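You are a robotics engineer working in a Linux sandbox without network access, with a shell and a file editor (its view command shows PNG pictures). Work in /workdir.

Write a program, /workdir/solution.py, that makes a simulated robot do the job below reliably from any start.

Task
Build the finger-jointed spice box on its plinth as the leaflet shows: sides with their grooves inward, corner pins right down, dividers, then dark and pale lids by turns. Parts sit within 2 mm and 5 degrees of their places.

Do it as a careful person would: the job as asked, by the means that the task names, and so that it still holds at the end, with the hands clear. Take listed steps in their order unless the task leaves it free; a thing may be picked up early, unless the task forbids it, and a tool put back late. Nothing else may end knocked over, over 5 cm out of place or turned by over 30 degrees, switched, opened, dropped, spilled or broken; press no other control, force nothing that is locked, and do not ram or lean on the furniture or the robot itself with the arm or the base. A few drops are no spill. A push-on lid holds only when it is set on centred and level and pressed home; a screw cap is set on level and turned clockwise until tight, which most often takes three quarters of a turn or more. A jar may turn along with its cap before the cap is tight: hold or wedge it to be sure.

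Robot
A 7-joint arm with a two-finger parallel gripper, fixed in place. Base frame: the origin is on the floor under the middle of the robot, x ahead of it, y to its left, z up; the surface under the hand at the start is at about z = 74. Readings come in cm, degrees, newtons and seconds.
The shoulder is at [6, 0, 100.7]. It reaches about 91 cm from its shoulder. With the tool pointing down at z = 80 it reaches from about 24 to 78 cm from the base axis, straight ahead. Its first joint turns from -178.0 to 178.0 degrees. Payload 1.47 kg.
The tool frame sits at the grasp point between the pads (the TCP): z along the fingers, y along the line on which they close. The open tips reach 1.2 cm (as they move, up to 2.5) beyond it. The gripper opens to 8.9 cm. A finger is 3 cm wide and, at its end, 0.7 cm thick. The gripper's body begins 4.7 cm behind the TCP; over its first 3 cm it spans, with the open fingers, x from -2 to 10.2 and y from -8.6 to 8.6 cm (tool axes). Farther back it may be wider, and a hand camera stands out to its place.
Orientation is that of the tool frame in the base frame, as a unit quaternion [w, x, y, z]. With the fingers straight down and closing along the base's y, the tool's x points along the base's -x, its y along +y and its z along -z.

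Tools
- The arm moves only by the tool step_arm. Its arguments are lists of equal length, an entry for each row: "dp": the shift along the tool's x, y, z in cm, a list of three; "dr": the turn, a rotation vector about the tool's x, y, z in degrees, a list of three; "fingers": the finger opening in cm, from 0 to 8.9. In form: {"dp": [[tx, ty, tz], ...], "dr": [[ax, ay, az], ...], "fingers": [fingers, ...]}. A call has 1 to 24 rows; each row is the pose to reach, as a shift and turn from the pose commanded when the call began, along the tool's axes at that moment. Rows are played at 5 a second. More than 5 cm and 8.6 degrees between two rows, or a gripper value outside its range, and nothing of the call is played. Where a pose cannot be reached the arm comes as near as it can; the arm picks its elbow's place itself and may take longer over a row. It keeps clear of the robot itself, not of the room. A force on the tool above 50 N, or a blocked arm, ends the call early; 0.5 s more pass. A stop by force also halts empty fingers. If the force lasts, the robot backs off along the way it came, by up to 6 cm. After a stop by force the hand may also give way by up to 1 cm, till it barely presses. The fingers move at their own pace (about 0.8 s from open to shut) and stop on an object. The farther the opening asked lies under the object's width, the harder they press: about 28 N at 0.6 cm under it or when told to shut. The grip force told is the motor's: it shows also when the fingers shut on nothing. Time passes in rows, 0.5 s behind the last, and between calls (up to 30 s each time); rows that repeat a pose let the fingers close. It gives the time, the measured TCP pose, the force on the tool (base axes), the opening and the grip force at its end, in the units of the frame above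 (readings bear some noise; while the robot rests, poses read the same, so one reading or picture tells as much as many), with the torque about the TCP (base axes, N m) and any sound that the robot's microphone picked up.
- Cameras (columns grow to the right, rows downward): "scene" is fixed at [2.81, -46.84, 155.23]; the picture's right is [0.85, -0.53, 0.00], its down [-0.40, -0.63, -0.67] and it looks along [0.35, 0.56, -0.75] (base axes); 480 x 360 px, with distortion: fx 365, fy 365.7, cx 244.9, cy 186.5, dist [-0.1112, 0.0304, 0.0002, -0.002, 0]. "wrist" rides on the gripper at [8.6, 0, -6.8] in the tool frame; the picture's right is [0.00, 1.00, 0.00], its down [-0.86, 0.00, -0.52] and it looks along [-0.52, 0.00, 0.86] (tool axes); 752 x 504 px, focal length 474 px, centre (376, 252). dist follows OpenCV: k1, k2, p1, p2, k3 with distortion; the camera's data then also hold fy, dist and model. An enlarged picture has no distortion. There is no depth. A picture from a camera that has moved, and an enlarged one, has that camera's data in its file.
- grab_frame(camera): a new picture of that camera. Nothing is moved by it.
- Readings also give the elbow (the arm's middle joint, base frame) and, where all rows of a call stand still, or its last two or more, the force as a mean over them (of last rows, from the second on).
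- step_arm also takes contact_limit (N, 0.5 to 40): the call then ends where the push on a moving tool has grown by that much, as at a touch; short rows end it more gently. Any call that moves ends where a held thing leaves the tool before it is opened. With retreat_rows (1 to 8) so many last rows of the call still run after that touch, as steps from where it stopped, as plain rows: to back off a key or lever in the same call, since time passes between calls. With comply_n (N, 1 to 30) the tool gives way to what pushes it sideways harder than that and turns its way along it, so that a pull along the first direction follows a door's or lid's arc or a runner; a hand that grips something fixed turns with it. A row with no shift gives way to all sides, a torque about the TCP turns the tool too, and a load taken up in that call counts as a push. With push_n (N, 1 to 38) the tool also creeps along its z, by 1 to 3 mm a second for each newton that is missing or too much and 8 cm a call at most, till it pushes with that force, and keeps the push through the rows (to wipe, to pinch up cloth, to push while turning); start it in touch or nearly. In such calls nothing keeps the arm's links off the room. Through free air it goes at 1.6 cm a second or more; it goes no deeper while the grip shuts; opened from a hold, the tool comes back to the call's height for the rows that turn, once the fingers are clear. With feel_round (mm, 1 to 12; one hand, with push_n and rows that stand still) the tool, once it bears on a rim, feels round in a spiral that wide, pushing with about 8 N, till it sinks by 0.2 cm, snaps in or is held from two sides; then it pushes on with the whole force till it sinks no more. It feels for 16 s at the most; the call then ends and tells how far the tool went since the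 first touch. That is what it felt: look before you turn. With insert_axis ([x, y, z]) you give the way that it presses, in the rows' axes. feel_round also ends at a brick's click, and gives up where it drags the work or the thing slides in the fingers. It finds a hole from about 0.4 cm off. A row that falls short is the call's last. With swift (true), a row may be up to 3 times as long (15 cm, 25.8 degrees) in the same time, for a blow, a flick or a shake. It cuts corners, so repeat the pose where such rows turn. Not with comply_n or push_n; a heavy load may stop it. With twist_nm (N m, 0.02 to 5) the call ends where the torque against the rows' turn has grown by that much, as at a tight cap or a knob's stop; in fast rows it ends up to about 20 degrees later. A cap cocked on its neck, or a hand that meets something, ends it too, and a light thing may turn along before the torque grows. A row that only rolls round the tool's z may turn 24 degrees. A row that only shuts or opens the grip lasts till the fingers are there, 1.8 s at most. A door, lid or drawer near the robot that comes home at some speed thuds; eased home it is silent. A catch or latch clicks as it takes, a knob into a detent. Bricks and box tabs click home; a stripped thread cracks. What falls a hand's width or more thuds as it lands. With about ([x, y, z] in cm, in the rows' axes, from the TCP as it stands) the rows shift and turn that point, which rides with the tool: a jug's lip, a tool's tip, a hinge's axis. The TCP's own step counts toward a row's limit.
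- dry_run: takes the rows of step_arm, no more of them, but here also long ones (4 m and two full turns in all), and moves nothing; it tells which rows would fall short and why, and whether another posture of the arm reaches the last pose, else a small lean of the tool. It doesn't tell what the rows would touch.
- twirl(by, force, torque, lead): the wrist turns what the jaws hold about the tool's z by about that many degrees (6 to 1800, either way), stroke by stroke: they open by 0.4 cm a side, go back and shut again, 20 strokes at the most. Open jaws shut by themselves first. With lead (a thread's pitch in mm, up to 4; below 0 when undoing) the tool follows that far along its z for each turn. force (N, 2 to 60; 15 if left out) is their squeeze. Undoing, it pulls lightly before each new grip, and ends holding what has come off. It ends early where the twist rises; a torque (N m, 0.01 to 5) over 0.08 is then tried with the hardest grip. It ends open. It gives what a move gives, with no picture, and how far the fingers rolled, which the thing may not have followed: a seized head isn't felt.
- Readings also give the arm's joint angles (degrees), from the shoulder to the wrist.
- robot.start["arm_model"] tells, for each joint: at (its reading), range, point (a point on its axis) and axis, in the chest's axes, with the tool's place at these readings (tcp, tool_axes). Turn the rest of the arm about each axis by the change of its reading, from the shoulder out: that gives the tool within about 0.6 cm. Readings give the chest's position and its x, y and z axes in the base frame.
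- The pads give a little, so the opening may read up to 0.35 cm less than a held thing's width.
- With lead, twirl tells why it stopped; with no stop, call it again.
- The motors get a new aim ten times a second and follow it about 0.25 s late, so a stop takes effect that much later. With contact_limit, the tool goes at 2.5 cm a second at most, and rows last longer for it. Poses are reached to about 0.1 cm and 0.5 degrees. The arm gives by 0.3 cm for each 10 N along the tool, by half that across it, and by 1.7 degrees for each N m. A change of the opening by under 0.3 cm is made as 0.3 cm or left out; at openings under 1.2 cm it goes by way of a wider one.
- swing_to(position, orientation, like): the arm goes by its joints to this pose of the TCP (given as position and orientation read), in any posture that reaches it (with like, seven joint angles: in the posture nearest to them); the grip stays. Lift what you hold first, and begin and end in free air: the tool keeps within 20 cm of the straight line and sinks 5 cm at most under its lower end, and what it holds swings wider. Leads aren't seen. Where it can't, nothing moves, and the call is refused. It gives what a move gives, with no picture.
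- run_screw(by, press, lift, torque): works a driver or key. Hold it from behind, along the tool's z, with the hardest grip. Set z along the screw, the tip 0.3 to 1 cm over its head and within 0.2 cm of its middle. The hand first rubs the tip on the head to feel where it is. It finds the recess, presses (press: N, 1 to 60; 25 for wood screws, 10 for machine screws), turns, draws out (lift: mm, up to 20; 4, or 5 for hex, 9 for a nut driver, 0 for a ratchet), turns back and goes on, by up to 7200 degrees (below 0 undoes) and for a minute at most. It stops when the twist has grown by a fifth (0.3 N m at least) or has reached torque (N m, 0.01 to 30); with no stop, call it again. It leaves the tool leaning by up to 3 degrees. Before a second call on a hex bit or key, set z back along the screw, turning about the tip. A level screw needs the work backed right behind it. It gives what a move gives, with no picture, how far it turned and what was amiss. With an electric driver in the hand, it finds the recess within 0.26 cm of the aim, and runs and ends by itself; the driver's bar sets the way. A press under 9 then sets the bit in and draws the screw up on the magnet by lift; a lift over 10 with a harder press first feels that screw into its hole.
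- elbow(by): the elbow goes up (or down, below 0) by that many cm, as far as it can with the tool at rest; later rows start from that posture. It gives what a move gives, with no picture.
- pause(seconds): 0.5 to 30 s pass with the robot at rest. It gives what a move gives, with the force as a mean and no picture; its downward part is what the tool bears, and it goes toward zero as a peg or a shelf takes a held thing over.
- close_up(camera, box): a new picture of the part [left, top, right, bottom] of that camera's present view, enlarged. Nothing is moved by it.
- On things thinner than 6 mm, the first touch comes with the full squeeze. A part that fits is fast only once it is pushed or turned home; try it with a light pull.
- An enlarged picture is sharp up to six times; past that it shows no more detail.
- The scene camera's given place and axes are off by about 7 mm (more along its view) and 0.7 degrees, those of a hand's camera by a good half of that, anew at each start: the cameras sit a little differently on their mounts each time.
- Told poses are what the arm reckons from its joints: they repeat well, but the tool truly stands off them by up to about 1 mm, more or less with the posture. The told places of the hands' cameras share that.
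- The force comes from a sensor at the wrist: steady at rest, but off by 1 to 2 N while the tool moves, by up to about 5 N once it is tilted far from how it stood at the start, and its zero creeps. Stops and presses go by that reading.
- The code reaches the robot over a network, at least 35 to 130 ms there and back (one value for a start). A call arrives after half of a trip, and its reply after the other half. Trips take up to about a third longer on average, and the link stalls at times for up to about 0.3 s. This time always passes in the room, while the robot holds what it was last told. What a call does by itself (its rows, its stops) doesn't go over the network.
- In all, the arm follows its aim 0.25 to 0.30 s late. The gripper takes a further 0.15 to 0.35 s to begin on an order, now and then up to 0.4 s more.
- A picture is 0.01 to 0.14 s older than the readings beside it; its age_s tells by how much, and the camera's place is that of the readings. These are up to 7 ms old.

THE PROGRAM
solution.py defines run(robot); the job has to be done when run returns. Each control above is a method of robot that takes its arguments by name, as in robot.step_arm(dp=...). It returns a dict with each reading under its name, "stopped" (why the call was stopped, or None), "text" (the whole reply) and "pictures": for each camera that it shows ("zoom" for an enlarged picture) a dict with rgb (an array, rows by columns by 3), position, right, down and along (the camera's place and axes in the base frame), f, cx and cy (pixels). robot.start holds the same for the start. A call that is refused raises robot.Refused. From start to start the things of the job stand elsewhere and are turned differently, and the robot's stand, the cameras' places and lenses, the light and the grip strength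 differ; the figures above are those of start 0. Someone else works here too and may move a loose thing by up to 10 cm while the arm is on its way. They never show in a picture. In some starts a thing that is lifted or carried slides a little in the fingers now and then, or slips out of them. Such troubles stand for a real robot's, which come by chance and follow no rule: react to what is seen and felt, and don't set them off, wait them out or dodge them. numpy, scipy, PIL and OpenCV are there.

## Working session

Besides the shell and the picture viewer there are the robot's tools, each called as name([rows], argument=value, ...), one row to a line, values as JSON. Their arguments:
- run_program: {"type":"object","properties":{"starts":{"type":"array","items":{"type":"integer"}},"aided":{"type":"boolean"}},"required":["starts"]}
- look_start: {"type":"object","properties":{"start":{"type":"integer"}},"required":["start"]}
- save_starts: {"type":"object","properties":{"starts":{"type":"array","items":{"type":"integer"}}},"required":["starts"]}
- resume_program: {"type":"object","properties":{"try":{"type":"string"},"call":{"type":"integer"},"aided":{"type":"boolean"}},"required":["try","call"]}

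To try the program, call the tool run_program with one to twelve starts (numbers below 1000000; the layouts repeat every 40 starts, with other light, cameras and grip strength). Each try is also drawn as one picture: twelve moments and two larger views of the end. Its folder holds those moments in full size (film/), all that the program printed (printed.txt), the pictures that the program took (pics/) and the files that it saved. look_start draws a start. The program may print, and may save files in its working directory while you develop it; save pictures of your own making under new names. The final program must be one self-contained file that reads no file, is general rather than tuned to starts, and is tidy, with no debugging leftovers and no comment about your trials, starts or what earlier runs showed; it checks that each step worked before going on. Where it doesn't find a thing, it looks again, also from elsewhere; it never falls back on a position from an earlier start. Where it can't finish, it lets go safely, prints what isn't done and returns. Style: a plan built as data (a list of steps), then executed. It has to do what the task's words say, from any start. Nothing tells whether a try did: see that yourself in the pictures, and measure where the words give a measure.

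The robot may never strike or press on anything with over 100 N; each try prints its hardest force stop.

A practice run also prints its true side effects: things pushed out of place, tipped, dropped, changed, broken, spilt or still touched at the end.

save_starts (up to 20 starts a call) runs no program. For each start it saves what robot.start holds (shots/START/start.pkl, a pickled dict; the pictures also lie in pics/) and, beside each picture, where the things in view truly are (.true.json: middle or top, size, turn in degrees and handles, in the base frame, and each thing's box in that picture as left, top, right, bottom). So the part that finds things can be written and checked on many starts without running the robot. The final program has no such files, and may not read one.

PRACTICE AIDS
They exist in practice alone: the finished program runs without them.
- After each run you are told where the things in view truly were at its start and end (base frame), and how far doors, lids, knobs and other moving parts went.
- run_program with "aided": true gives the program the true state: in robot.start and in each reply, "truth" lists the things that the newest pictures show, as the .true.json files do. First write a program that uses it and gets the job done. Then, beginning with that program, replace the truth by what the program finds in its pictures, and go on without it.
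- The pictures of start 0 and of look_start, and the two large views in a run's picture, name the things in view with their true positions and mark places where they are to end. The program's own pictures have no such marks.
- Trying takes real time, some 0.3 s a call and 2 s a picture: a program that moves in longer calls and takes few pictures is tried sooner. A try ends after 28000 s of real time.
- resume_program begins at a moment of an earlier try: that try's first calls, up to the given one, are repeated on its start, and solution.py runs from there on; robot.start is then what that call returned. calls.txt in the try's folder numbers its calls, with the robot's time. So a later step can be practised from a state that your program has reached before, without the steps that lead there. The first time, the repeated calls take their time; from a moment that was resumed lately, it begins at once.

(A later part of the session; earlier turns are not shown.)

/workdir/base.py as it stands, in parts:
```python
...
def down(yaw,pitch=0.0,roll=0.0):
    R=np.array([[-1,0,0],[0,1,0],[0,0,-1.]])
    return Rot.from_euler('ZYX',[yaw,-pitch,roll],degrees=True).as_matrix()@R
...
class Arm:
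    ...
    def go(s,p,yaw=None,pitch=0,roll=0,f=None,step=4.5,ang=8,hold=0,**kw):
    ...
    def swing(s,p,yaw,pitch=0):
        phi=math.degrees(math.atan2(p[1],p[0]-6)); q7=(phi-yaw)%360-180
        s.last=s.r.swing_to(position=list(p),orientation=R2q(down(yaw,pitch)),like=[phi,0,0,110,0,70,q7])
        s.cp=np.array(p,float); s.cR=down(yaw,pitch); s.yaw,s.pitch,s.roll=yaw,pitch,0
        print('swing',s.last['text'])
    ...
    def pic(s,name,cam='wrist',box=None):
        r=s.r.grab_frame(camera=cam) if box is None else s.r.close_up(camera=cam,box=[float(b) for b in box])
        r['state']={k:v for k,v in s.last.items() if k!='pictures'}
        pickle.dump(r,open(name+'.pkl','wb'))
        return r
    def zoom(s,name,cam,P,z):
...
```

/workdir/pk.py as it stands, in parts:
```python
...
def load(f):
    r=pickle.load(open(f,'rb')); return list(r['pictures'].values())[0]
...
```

View /workdir/pics/a.png

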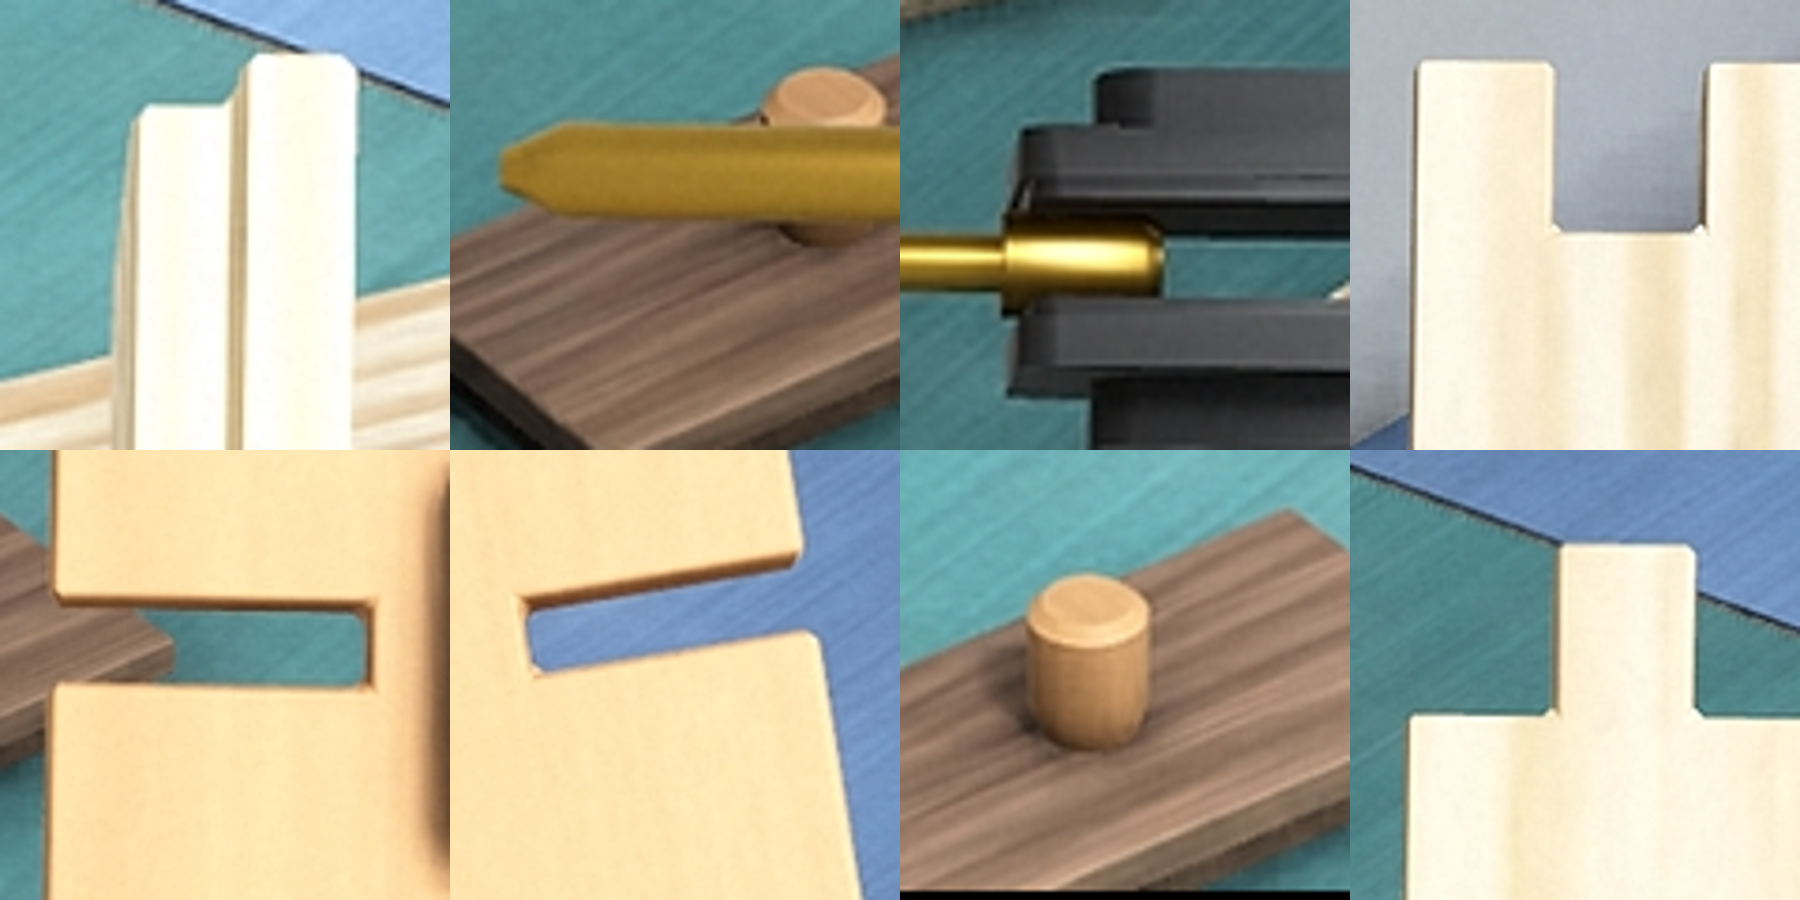

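```bash
mkdir -p /workdir/src; cd /workdir; cat > src/a_geom.py <<'E'
"""Builds the finger-jointed spice box: sides, corner pins, dividers and lids.

Every part is found by fitting a model of its edges to pictures of the hand camera, measured
again in the fingers, put in by feel and checked by sight. Lengths are in cm, angles in degrees.
"""
import itertools
import math
from dataclasses import dataclass, field

import cv2
import numpy as np
from scipy import ndimage
from scipy.spatial.transform import Rotation

UP = np.array([0.0, 0.0, 1.0])


# ---------------------------------------------------------------- poses

def turn(rotvec):
    return Rotation.from_rotvec(rotvec, degrees=True).as_matrix()


def rotvec(matrix):
    return Rotation.from_matrix(matrix).as_rotvec(degrees=True)


def wrap(angle):
    return (angle + 180.0) % 360.0 - 180.0


def heading(vector):
    return math.degrees(math.atan2(vector[1], vector[0]))


def unit(v):
    return v / np.maximum(np.linalg.norm(v, axis=-1, keepdims=True), 1e-9)


class Pose:
    """A rigid frame: origin p, and axes in the columns of R."""

    def __init__(self, p=(0, 0, 0), R=np.eye(3)):
        self.p, self.R = np.array(p, float), np.array(R, float)

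    @classmethod
    def flat(cls, x, y, z, yaw=0.0):
        return cls((x, y, z), turn((0, 0, yaw)))

    def __matmul__(self, other):
        return Pose(self.p + self.R @ other.p, self.R @ other.R)

    def __call__(self, points):
        return np.asarray(points, float) @ self.R.T + self.p

    @property
    def inv(self):
        return Pose(-self.R.T @ self.p, self.R.T)

    @property
    def yaw(self):
        return heading(self.R[:, 0])

    def shifted(self, by):
        return Pose(self.p + by, self.R)

    def offset_from(self, other):
        """Shift and turn that lead from other to this pose, in other's axes."""
        step = other.inv @ self
        return step.p, rotvec(step.R)
E
cat > src/b_shapes.py <<'E'


# ---------------------------------------------------------------- what the things look like

COLOURS = {"mat": (75, 150, 145), "dark": (50, 50, 62), "walnut": (160, 120, 100), "pine": (240, 225, 195),
           "beech": (225, 160, 100), "brass": (150, 120, 25), "hand": (35, 35, 35)}
MATERIALS = list(COLOURS)
PALETTE = np.array(list(COLOURS.values()), float)
EDGE, HOLE, FLANK = range(3)
CHAMFER = 0.06


def block(x, y, z):
    """A box from three ranges; a single number stands for a range about zero."""
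    spans = [(-s / 2, s / 2) if np.isscalar(s) else s for s in (x, y, z)]
    return np.array(spans, float).T


class Shape:
    """Solid boxes, which hide things, and points along the edges, which are looked for in pictures.

    An edge point is a row of: place, direction, the normals of its two faces, radius, kind, material.
    """

    def __init__(self):
        self.boxes, self.box_material, self.edges = np.zeros((0, 2, 3)), np.zeros(0, int), np.zeros((0, 15))

    def _edges(self, place, along, a, b, radius, kind, material):
        columns = [np.broadcast_to(v, place.shape) for v in (place, along, a, b)]
        tail = np.broadcast_to([radius, kind, MATERIALS.index(material)], (len(place), 3))
        self.edges = np.vstack([self.edges, np.hstack(columns + [tail])])

    def solid(self, material, boxes):
        self.boxes = np.concatenate([self.boxes, boxes])
        self.box_material = np.append(self.box_material, [MATERIALS.index(material)] * len(boxes))
        return self

    def contains(self, points):
        inside = (points[:, None] > self.boxes[:, 0]) & (points[:, None] < self.boxes[:, 1])
        return inside.all(2).any(1)

    def board(self, material, boxes, chamfer=CHAMFER, spacing=0.4):
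        """Boxes that join to one piece, with the outer edges of that piece."""
        self.solid(material, boxes)
        axes = np.eye(3)
        for box, k, i, j in itertools.product(boxes, range(3), (0, 1), (0, 1)):
            u, v, length = (k + 1) % 3, (k + 2) % 3, box[1, k] - box[0, k]
            count = max(3, round(length / spacing))
            place = np.zeros((count, 3))
            place[:, k] = box[0, k] + length * (np.arange(count) + 1) / (count + 1)
            place[:, u], place[:, v] = box[i, u], box[j, v]
            a, b = axes[u] * (2 * i - 1), axes[v] * (2 * j - 1)
            covered = [self.contains(place + 0.01 * d) for d in (a + b, a - b, b - a)]
            self._edges(place[~np.any(covered, 0)], axes[k], a, b, chamfer, EDGE, material)
        return self

    def _ring(self, centre, radius, count):
        angle = np.arange(count) * 2 * np.pi / count
        out = np.column_stack([np.cos(angle), np.sin(angle), np.zeros(count)])
        return np.array(centre) + radius * out, np.cross(UP, out), out

    def holes(self, material, centres, radius):
        for centre in centres:
            place, along, out = self._ring(centre, radius, 24)
            self._edges(place, along, UP, -out, 0.0, HOLE, material)
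        return self

    def rod(self, material, radius, low, high, chamfer=0.0, rims=(1,)):
        """An upright cylinder on the shape's axis; rims tells which of its ends are free."""
        self.solid(material, [block(1.6 * radius, 1.6 * radius, (low, high))])
        z = np.arange(low + 0.2, high - 0.15, 0.15)
        for side in (-1, 1):
            self._edges(z[:, None] * UP, side * UP, UP, UP, radius, FLANK, material)
        for end in rims:
            place, along, out = self._ring((0, 0, high if end > 0 else low), radius, 32)
            self._edges(place, along, end * UP, out, chamfer, EDGE, material)
        return self


WALL, HEIGHT, PLY = 1.4, 6.0, 0.5            # thickness and height of a side, thickness of a divider
LENGTH, WIDTH, BAY = 24.3, 13.2, 5.5         # the box from outside, and the pitch of its bays
GROOVE, GROOVE_DEPTH, JOINT_DEPTH, BORE = 0.62, 0.4, 1.44, 0.37
FLOOR, LEDGE = 0.5, 2.3                      # the raised floor over the ledge, the ledge over the bench
CORNER = np.array([LENGTH - WALL, WIDTH - WALL]) / 2
CORNERS = [(sx * CORNER[0], sy * CORNER[1]) for sx in (1, -1) for sy in (1, -1)]
CROSSINGS = (-BAY, 0.0, BAY)
PIN_LENGTH, PIN_HEAD = 8.5, 1.6
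LID_TOP, LID_PLUG, KNOB_TOP = 1.3, 0.6, 3.3


def between(half, cuts):
    """The stretches of a length that remain between grooves or slots."""
    marks = [-half] + [c + s * GROOVE / 2 for c in cuts for s in (-1, 1)] + [half]
    return list(zip(marks[::2], marks[1::2]))


def side_shape(length, grooves, fingers):
    """x runs along a side, y points out of its grooved face, z up from its foot."""
    half, back = length / 2 - JOINT_DEPTH, WALL / 2 - GROOVE_DEPTH
    boxes = [block(2 * half, (-WALL / 2, back), (0, HEIGHT))]
    boxes += [block(span, (back, WALL / 2), (0, HEIGHT)) for span in between(half, grooves)]
    boxes += [block(span, WALL, z) for z in fingers for span in ((half, length / 2), (-length / 2, -half))]
    bores = [(s * (length - WALL) / 2, 0, fingers[-1][1]) for s in (-1, 1)]
    return Shape().board("pine", boxes).holes("pine", bores, BORE)


def divider_shape(length, height, slots, slotted, whole):
    boxes = [block(length, PLY, whole)] + [block(span, PLY, slotted) for span in between(length / 2, slots)]
    return Shape().board("beech", boxes, spacing=0.3)


def lid_shape(material):
    shape = Shape().board(material, [block(10.8, 5.4, (LID_PLUG, LID_TOP))], 0.08, 0.3)
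    shape.solid(material, [block(10.16, 4.76, (0, LID_PLUG))])
    return shape.rod("beech", 0.8, LID_TOP, KNOB_TOP, 0.15)


def plinth_shape():
    """The origin lies on the ledge that the sides stand on, x runs along the box."""
    shape = Shape().solid("dark", [block(29.5, 18.4, (-LEDGE, -1.1))])
    shape.board("walnut", [block(25.5, 14.4, (-1.1, 0))], spacing=0.5)
    shape.solid("walnut", [block(21.4, 10.3, (0, FLOOR))])
    return shape.holes("walnut", [(x, y, 0) for x, y in CORNERS], BORE)


def hand_shape(width):
    """The fingers at this opening, a little oversize, in the tool's frame."""
    tip = finger_tip(width) + 0.1
    tiers = ((3.2, 0.85, tip), (2.6, 1.7, tip - 0.7), (3.2, 3.0, tip - 3.6))
    return Shape().solid("hand", [block(across, sorted((s * width / 2, s * (width / 2 + thick))), (-4.7, end))
                                  for across, thick, end in tiers for s in (-1, 1)])


def finger_tip(width):
    return 2.55 - 1.35 * (max(width - 1.5, 0.0) / 7.4) ** 2


SHAPES = {
    "long side": side_shape(LENGTH, CROSSINGS, ((0, 1.16), (2.44, 3.56), (4.84, HEIGHT))),
    "short side": side_shape(WIDTH, (0.0,), ((1.24, 2.36), (3.64, 4.76))),
    "long divider": divider_shape(22.1, 4.7, CROSSINGS, (2.3, 4.7), (0, 2.3)),
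    "cross divider": divider_shape(11.0, 5.5, (0.0,), (0, 2.4), (2.4, 5.5)),
    "pin": Shape().rod("brass", 0.3, 0.45, PIN_LENGTH - PIN_HEAD, rims=()).rod("brass", 0.15, 0, 0.3, rims=(-1,))
                  .rod("brass", 0.55, PIN_LENGTH - PIN_HEAD, PIN_LENGTH, 0.15),
    "dark lid": lid_shape("walnut"),
    "pale lid": lid_shape("pine"),
    "plinth": plinth_shape(),
}


@dataclass(eq=False)
class Body:
    kind: str
    pose: Pose
    shape: Shape = None

    def __post_init__(self):
        self.shape = self.shape or SHAPES[self.kind]
E
cat > src/c_fit.py <<'E'


# ---------------------------------------------------------------- fitting models to pictures

class View:
    """A picture of the hand camera, with the tool's pose and opening at that moment."""

    def __init__(self, picture, tool, width, mount):
        self.rgb = picture["rgb"]
        self.smooth = cv2.GaussianBlur(self.rgb.astype(np.float32), (0, 0), 0.7)
        self.f, self.centre = picture["f"], np.array([picture["cx"], picture["cy"]]) - 0.5
        axes = np.column_stack([picture[k] for k in ("right", "down", "along")])
        self.told = Pose(picture["position"], Rotation.from_matrix(axes).as_matrix())
        self.tool, self.mount = tool, mount
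        self.hand = Body("hand", tool, hand_shape(width))

    @property
    def camera(self):
        return self.told @ self.mount.pose

    def project(self, points):
        local = self.camera.inv(points)
        return self.centre + self.f * local[..., :2] / np.maximum(local[..., 2:], 0.1)

    def shows(self, pixels, margin=0):
        size = np.array(self.rgb.shape[1::-1])
        return ((pixels >= margin) & (pixels < size - 1 - margin)).all(-1)

    def colours(self, pixels):
        grid = pixels.reshape(-1, pixels.shape[-2], 2).astype(np.float32)
        found = cv2.remap(self.smooth, grid, None, cv2.INTER_LINEAR, borderMode=cv2.BORDER_REPLICATE)
        return found.reshape(pixels.shape[:-1] + (3,))


def cast(origin, targets, bodies):
    """For rays from origin through targets: the distance to the first body hit, and its material."""
    rays = unit(targets - origin)
    nearest, material = np.full(len(rays), np.inf), np.zeros(len(rays), int)
    for body in bodies:
        local = rays @ body.pose.R
        local[np.abs(local) < 1e-9] = 1e-9
        t = (body.shape.boxes - body.pose.inv(origin))[None] / local[:, None, None]
        enter, leave = t.min(2).max(2), t.max(2).min(2)
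        enter[(enter > leave) | (enter < 0)] = np.inf
        first = enter.min(1)
        closer = first < nearest
        nearest[closer], material[closer] = first[closer], body.shape.box_material[enter.argmin(1)[closer]]
    return nearest, material


@dataclass
class Outline:
    """The edge points of a body that one view shows, and where the picture has them."""
    body: Body
    view: View
    local: np.ndarray       # in the body's frame
    normal: np.ndarray      # in the picture, away from the body
    contrast: np.ndarray    # the change of colour to expect along the normal
    weight: np.ndarray
    seen: np.ndarray = None
    found: np.ndarray = None

    def pixels(self):
        return self.view.project(self.body.pose(self.local))

    def search(self, reach):
        """Looks for each edge within reach pixels along its normal."""
        steps = np.arange(-reach - 1.5, reach + 1.6, 0.5)
        start, along = self.pixels(), self.normal[:, ::-1] * (1, -1)
        lines = start[:, None] + steps[:, None] * self.normal[:, None]
        colours = sum(self.view.colours(lines + k * along[:, None]) for k in (-1, 0, 1)) / 3
        profile = np.einsum("nsc,nc->ns", colours, self.contrast)
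        slope, steps = (profile[:, 3:] - profile[:, :-3]) / 1.5, steps[:-3] + 0.75
        mid = slope[:, 1:-1]
        peaks = np.where((mid >= slope[:, :-2]) & (mid > slope[:, 2:]), mid, 0)
        best = (peaks * np.exp(-0.5 * (steps[1:-1] / reach) ** 2)).argmax(1)
        rows = np.arange(len(best))
        before, top, after = (slope[rows, best + k] for k in range(3))
        shift = steps[best + 1] + 0.25 * (before - after) / np.minimum(before - 2 * top + after, -1e-6)
        self.found = peaks[rows, best] > 3.0
        self.seen = start + np.where(self.found, shift, 0)[:, None] * self.normal

    def misses(self):
        return ((self.seen - self.pixels()) * self.normal).sum(1)


def outline(body, view, scene):
    """Works out which edges of a body show in a view, and against what."""
    e, eye = body.shape.edges, view.camera.p
    place, along, a, b = e[:, 0:3], e[:, 3:6], e[:, 6:9], e[:, 9:12]
    radius, kind, material = e[:, 12:13], e[:, 13], e[:, 14].astype(int)
    ray = unit(place - body.pose.inv(eye))
    face_a, face_b = -(ray * a).sum(1), -(ray * b).sum(1)
    crease = (face_a > 0) & (face_b > 0) & (kind != FLANK)
    up = body.pose.R[2]
    top_a, top_b = (a @ up > 0.7) & (face_a > 0.2), (b @ up > 0.7) & (face_b > 0.2)
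    keep = np.where(crease | (kind == HOLE), top_a | top_b, (face_a > 0) | (face_b > 0)) | (kind == FLANK)
    out = unit(np.cross(along, ray))
    away = np.where(crease[:, None], np.where(top_a[:, None], b, a), a + b)
    out[(kind != FLANK) & ((out * away).sum(1) < 0)] *= -1
    inset = np.where(((out * a).sum(1) < (out * b).sum(1))[:, None], a, b)
    inset = np.where(crease[:, None], (a + b) / 2, inset)
    local = np.where((kind == FLANK)[:, None], place + radius * out, place - radius * inset)
    keep &= np.linalg.norm(np.cross(along, ray), axis=1) > 0.25
    keep &= view.shows(view.project(body.pose(local)), 4)
    local, out, along, kind, material, crease = (v[keep] for v in (local, out, along, kind, material, crease))

    points, out = body.pose(local), out @ body.pose.R.T
    depth = np.linalg.norm(points - eye, axis=1)
    others = [other for other in scene if other is not body] + [view.hand]
    gap = out * (0.04 + 2.5 * depth[:, None] / view.f)
    behind, backdrop = cast(eye, points + gap, others + [body])
    hidden = cast(eye, points + 0.3 * gap, [body])[0] < depth - 0.6
    for probe in (points + gap, points - gap):
        hidden |= cast(eye, probe, others)[0] < depth - 0.25
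    alike = crease | (kind == HOLE) | (backdrop == material)
    contrast = np.where(alike[:, None], -np.ones(3), PALETTE[backdrop] - PALETTE[material])
    on_top = (top_a | top_b)[keep]
    weight = np.where(kind == HOLE, 1.0, np.where(alike, 0.3 * on_top, 1.0))
    pixels = view.project(points)
    tangent = unit(view.project(points + 0.01 * along @ body.pose.R.T) - pixels)
    normal = tangent[:, ::-1] * (1, -1)
    normal[((view.project(points + 0.01 * out) - pixels) * normal).sum(1) < 0] *= -1
    use = ~hidden & (weight > 0)
    return Outline(body, view, local[use], normal[use], unit(contrast[use]), weight[use])


def jacobian(line, frame):
    """How far the outline's points move along their normals as frame shifts and turns about itself."""
    camera, points = line.view.camera, line.body.pose(line.local)
    c = camera.inv(points)
    slope = np.column_stack([line.normal, -(line.normal * c[:, :2]).sum(1) / c[:, 2]]) * line.view.f / c[:, 2:]
    slope = slope @ camera.R.T @ frame.R
    return np.hstack([slope, np.radians(np.cross(frame.inv(points), slope))])


def fit(free, views, scene=(), reaches=(8, 5, 3, 2)):
    """Moves the free bodies till their edges lie on those in the views.

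    free maps a body (or the camera's mount) to how far it may be off along and about its own axes.
    Returns, for each body, the share of its edges that the pictures confirm.
    """
    bodies = list(free)
    scene = list(dict.fromkeys([b for b in bodies if b.kind != "mount"] + list(scene)))
    priors = [body.pose for body in bodies]
    stiffness = np.concatenate([1 / np.maximum(free[body], 1e-4) ** 2 for body in bodies])
    for reach in reaches:
        lines = [outline(body, view, scene) for body in bodies if body.kind != "mount" for view in views]
        lines = [line for line in lines if len(line.local)]
        for line in lines:
            line.search(reach)
        for scale in (reach / 2, reach / 3, reach / 4):
            strayed = np.concatenate([np.concatenate(b.pose.offset_from(p)) for b, p in zip(bodies, priors)])
            matrix, pull = np.diag(stiffness), -stiffness * strayed
            for line in lines:
                miss, rows = line.misses(), np.zeros((len(line.local), len(stiffness)))
                for k, body in enumerate(bodies):
                    if body is line.body:
                        rows[:, 6 * k:6 * k + 6] = jacobian(line, body.pose)
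                    elif body.kind == "mount":
                        rows[:, 6 * k:6 * k + 6] = -jacobian(line, line.view.camera)
                weight = line.weight * line.found / (1 + (miss / scale) ** 2) ** 2
                matrix += rows.T @ (rows * weight[:, None])
                pull += rows.T @ (weight * miss)
            for body, step in zip(bodies, np.linalg.solve(matrix, pull).reshape(-1, 6)):
                body.pose = body.pose @ Pose(step[:3], turn(step[3:]))
    support = {}
    for body in bodies:
        own = [line for line in lines if line.body is body]
        good = sum((line.weight * line.found * (np.abs(line.misses()) < 1.5)).sum() for line in own)
        support[body] = good / max(sum(line.weight.sum() for line in own), 12.0)
    return support
E
cat > dev.py <<'E'
import pickle,glob,os,json,sys
exec(''.join(open(f).read() for f in sorted(glob.glob('/workdir/src/[a-d]_*.py'))))
from PIL import Image, ImageDraw
np.set_printoptions(precision=3,suppress=True,linewidth=170)
def tool_of(st):
    q=st['orientation']; return Pose(st['position'],Rotation.from_quat(list(q[1:])+[q[0]]).as_matrix())
def view_of(f,mount):
    r=pickle.load(open(f,'rb')); st=r.get('state',r); p=r['pictures'].get('wrist') or r['pictures']['zoom']
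    v=View(p,tool_of(st),st['width'],mount); v.truth=r.get('truth'); v.name=os.path.basename(f); return v
def draw(view,bodies,scene=(),sc=1.0,reach=2):
    im=Image.fromarray(view.rgb).resize((int(752*sc),int(504*sc)),Image.LANCZOS); d=ImageDraw.Draw(im)
    for b in bodies:
        l=outline(b,view,list(dict.fromkeys(list(bodies)+list(scene))))
        if not len(l.local): continue
        l.search(reach)
        for p,m,f,w in zip((l.pixels()+.5)*sc,l.misses(),l.found,l.weight):
            c=('lime' if w>.5 else 'cyan') if f and abs(m)<1.5 else 'red'
            d.rectangle([p[0]-.6,p[1]-.6,p[0]+.6,p[1]+.6],fill=c)
    d.text((3,3),getattr(view,'name',''),fill='yellow')
    return im
def sheet(ims,out='/workdir/pics/a.png',cols=2):
    w=max(i.width for i in ims);h=max(i.height for i in ims)
    M=Image.new('RGB',(w*cols,h*((len(ims)+cols-1)//cols)))
    for k,i in enumerate(ims): M.paste(i,((k%cols)*w,(k//cols)*h))
    M.save(out)
def ps(p): return f"{p.p} {rotvec(p.R)}"
E
cat > t1.py <<'E'
from dev import *
import time
mount=Body('mount',Pose(),Shape())
V=[view_of(f'runs/006_start1/pl{i}.pkl',mount) for i in range(9)]
for v in V: print(ps(v.tool.inv@v.told))
pl=Body('plinth',Pose.flat(46.8,20.3,76.3,90))
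t=time.time()
print(fit({pl:(1,1,1,.1,.1,2),mount:(.3,.3,.3,.4,.4,.4)},V,reaches=(16,10,6,4,3,2,2)).values(),time.time()-t)
print(ps(pl.pose),ps(mount.pose))
for v in V:
    b=Body('plinth',pl.pose); s=fit({b:(1,1,1,0,0,2)},[v],reaches=(3,2,2)); l=outline(b,v,[]); l.search(2)
    print(v.name,*b.pose.offset_from(pl.pose),round(s[b],2),np.median(np.abs(l.misses())).round(2))
# per feature residuals
acc={}
for v in V:
    b=Body('plinth',pl.pose); fit({b:(1,1,0.01,0,0,2)},[v],reaches=(3,2,2)); l=outline(b,v,[]); l.search(3)
    d=np.linalg.norm(b.pose(l.local)-v.camera.p,axis=1); m=l.misses()*d/v.f
    for p,mm,f,w in zip(l.local,m,l.found,l.weight):
        if not f: continue
        if abs(p[0])<12 and abs(p[1])<6.5:
            q=np.abs(p[:2])-CORNER; k='hole '+('x' if abs(q[0])>abs(q[1]) else 'y')+('out' if q[np.abs(q).argmax()]>0 else 'in')
        else: k=('end' if abs(p[0])>12.6 else 'long')+(' top' if p[2]>-.3 else ' bottom')+str(w)
        acc.setdefault(k,[]).append(mm)
for k,a in sorted(acc.items()): print(k,len(a),np.median(a).round(3),np.std(a).round(3))
sheet([draw(V[i],[pl]) for i in (0,1,5,6)])
E
python3 t1.py
```

```text
[ 8.648 -0.003 -6.621] [-24.402 -24.517  87.586]
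[ 8.697 -0.019 -6.677] [-24.408 -24.42   87.634]
[ 8.647  0.027 -6.651] [-24.386 -24.28   87.567]
[ 8.649 -0.019 -6.65 ] [-24.386 -24.273  87.555]
[ 8.604  0.01  -6.666] [-24.408 -24.223  87.678]
[ 8.65   0.035 -6.678] [-24.363 -24.404  87.658]
[ 8.608 -0.061 -6.657] [-24.424 -24.519  87.621]
[ 8.646 -0.022 -6.667] [-24.46  -24.476  87.673]
[ 8.62  -0.015 -6.673] [-24.346 -24.341  87.691]
dict_values([np.float64(0.9995065627158788), 0.0]) 0.34768033027648926
[46.808 20.284 76.22 ] [-0.029 -0.064 89.866] [-0.228  0.329  0.528] [-0.075 -0.387 -0.155]
pl0.pkl [-0.012  0.005  0.006] [-0.    0.   -0.01] 1.0 0.1
pl1.pkl [-0.032 -0.018  0.018] [-0.     0.    -0.026] 1.0 0.08
pl2.pkl [ 0.016 -0.009 -0.007] [ 0.     0.    -0.016] 1.0 0.11
pl3.pkl [ 0.002  0.006 -0.012] [ 0.    -0.     0.012] 1.0 0.13
pl4.pkl [ 0.001  0.004 -0.011] [-0.    -0.    -0.022] 1.0 0.11
pl5.pkl [-0.004  0.01   0.014] [-0.    -0.    -0.016] 1.0 0.19
pl6.pkl [ 0.008 -0.008  0.013] [ 0.    -0.    -0.013] 1.0 0.13
pl7.pkl [-0.007 -0.004  0.021] [ 0.    -0.    -0.013] 1.0 0.17
pl8.pkl [0.006 0.011 0.011] [ 0.    -0.    -0.023] 1.0 0.12
end bottom1.0 8 -0.025 0.014
end top1.0 450 0.005 0.011
hole xin 195 0.006 0.014
hole xout 198 0.007 0.019
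hole yin 205 0.01 0.015
hole yout 198 0.006 0.018
long top0.3 102 0.003 0.01
long top1.0 741 -0.001 0.014
```

View /workdir/pics/a.png

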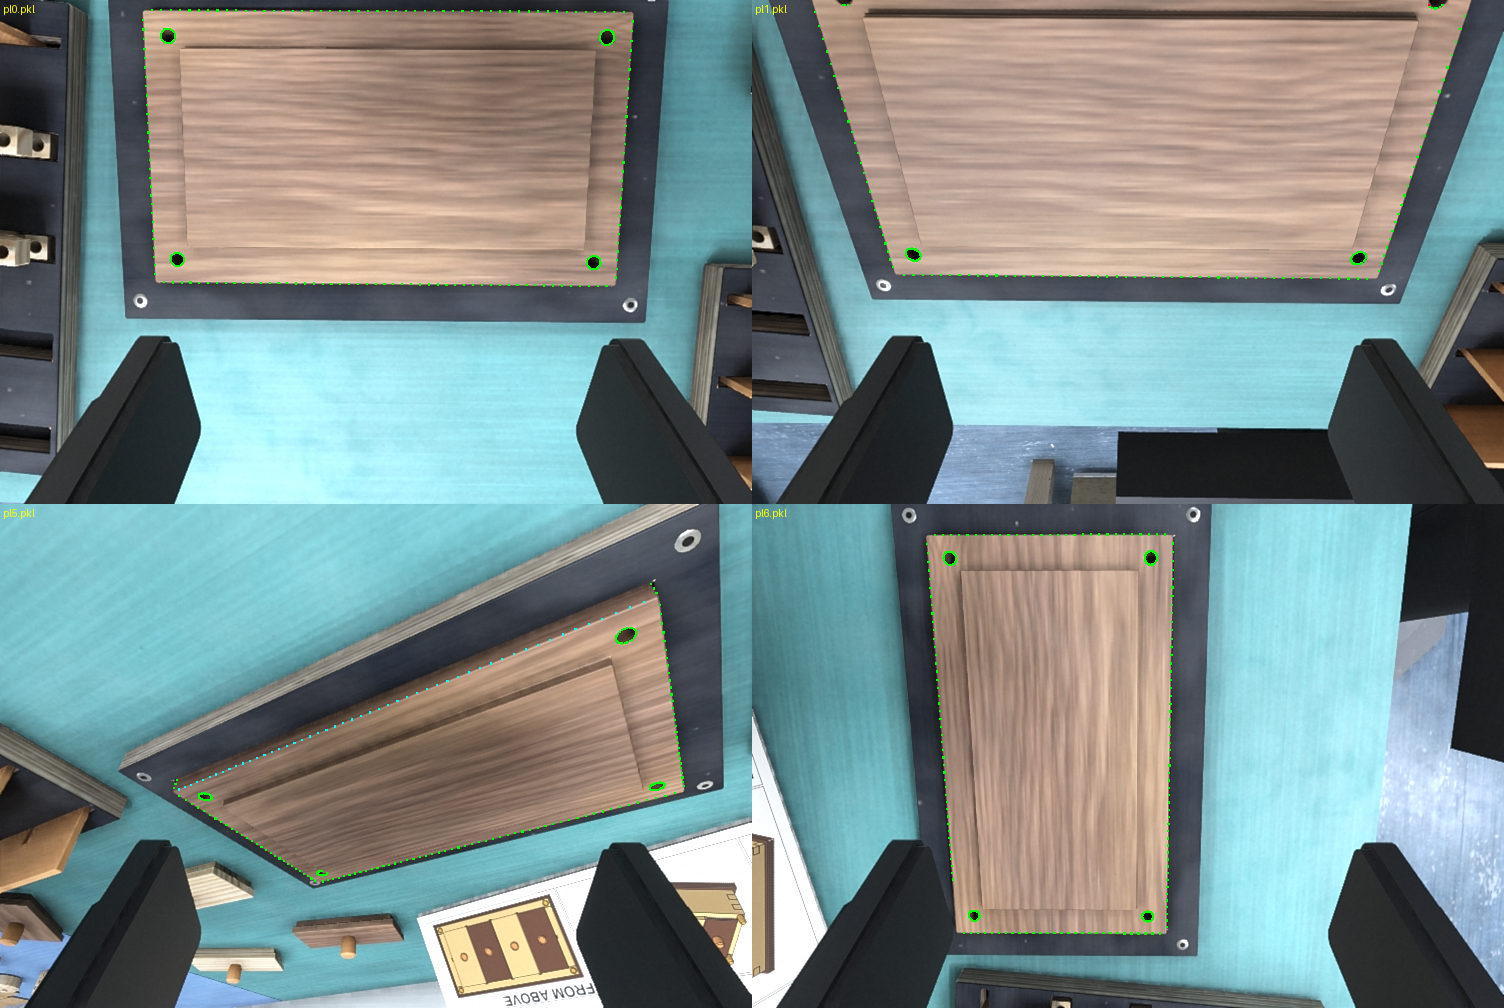

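```bash
cd /workdir; sed -i 's/BORE = 0.62, 0.4, 1.44, 0.37/BORE = 0.62, 0.4, 1.44, 0.362/' src/b_shapes.py; cat base.py > solution.py; cat >> solution.py <<'E'
def run(robot):
    a=Arm(robot)
    import io,contextlib
    T=robot.start['truth']
    def th(n): return [t for t in T if n in t['name']]
    a.go(a.p*[1,1,0]+[0,0,112],0)
    def view(name,at,yaw,pitch,d,swing=False):
        R=down(yaw,pitch); p=np.array(at)-d*(R@[-.517,0,.856])-R@[8.64,0,-6.66]
        if swing: a.swing(p,yaw,pitch)
        a.go(p,yaw,pitch,hold=2); r=a.pic(name)
        for t in r['truth']:
            if t['name'] in ('walnut plinth','leaflet') or 'board' in t['name'] or 'block' in t['name']: seen[t['name']]=t
    seen={}
    for i,phi in enumerate([-30,5,40,75]):
        view('sv%d'%i,np.array([6,0,74])+46*unit(phi),phi+180,-31,48,i==0)
    sides=th('finger'); b=sides[0]['yaw']; beta=0 if b<112 else 45
    pl=np.mean([t['centre'] for t in sides],0)*.5+np.mean([t['centre'] for t in th('cross')],0)*.5
    rack=np.array(sides[0]['centre'])
    view('rack',rack,beta+180,-31,36)
    view('mid',pl+12*unit(beta),beta+180,-36,46)
    view('right',np.mean([t['centre'] for t in th('cross')+th('lid')],0)+[0,0,0],beta+180,-31,46)
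    view('cross',np.array(th('cross')[1]['centre'])-7*unit(beta+90),beta+180,-25,32)
    print(seen)
    a.go(pl+[0,0,20],beta+180)
    for k in range(3):
        a.go(pl+[k%2*.5,0,20-k],beta+180)
        for j in range(3): a.last=robot.pause(seconds=.5); print('   ',a.last['position'],a.last['orientation'])
        c=a.pic('set%d'%k)['pictures']['wrist']; print('N',(a.R.T@(c['position']-a.p)).round(3),(a.R.T@c['along']).round(4),(a.R.T@c['right']).round(4))
    a.zoom('hand','scene',a.p+[0,0,10],3)
E
```

```text
(no output)
```

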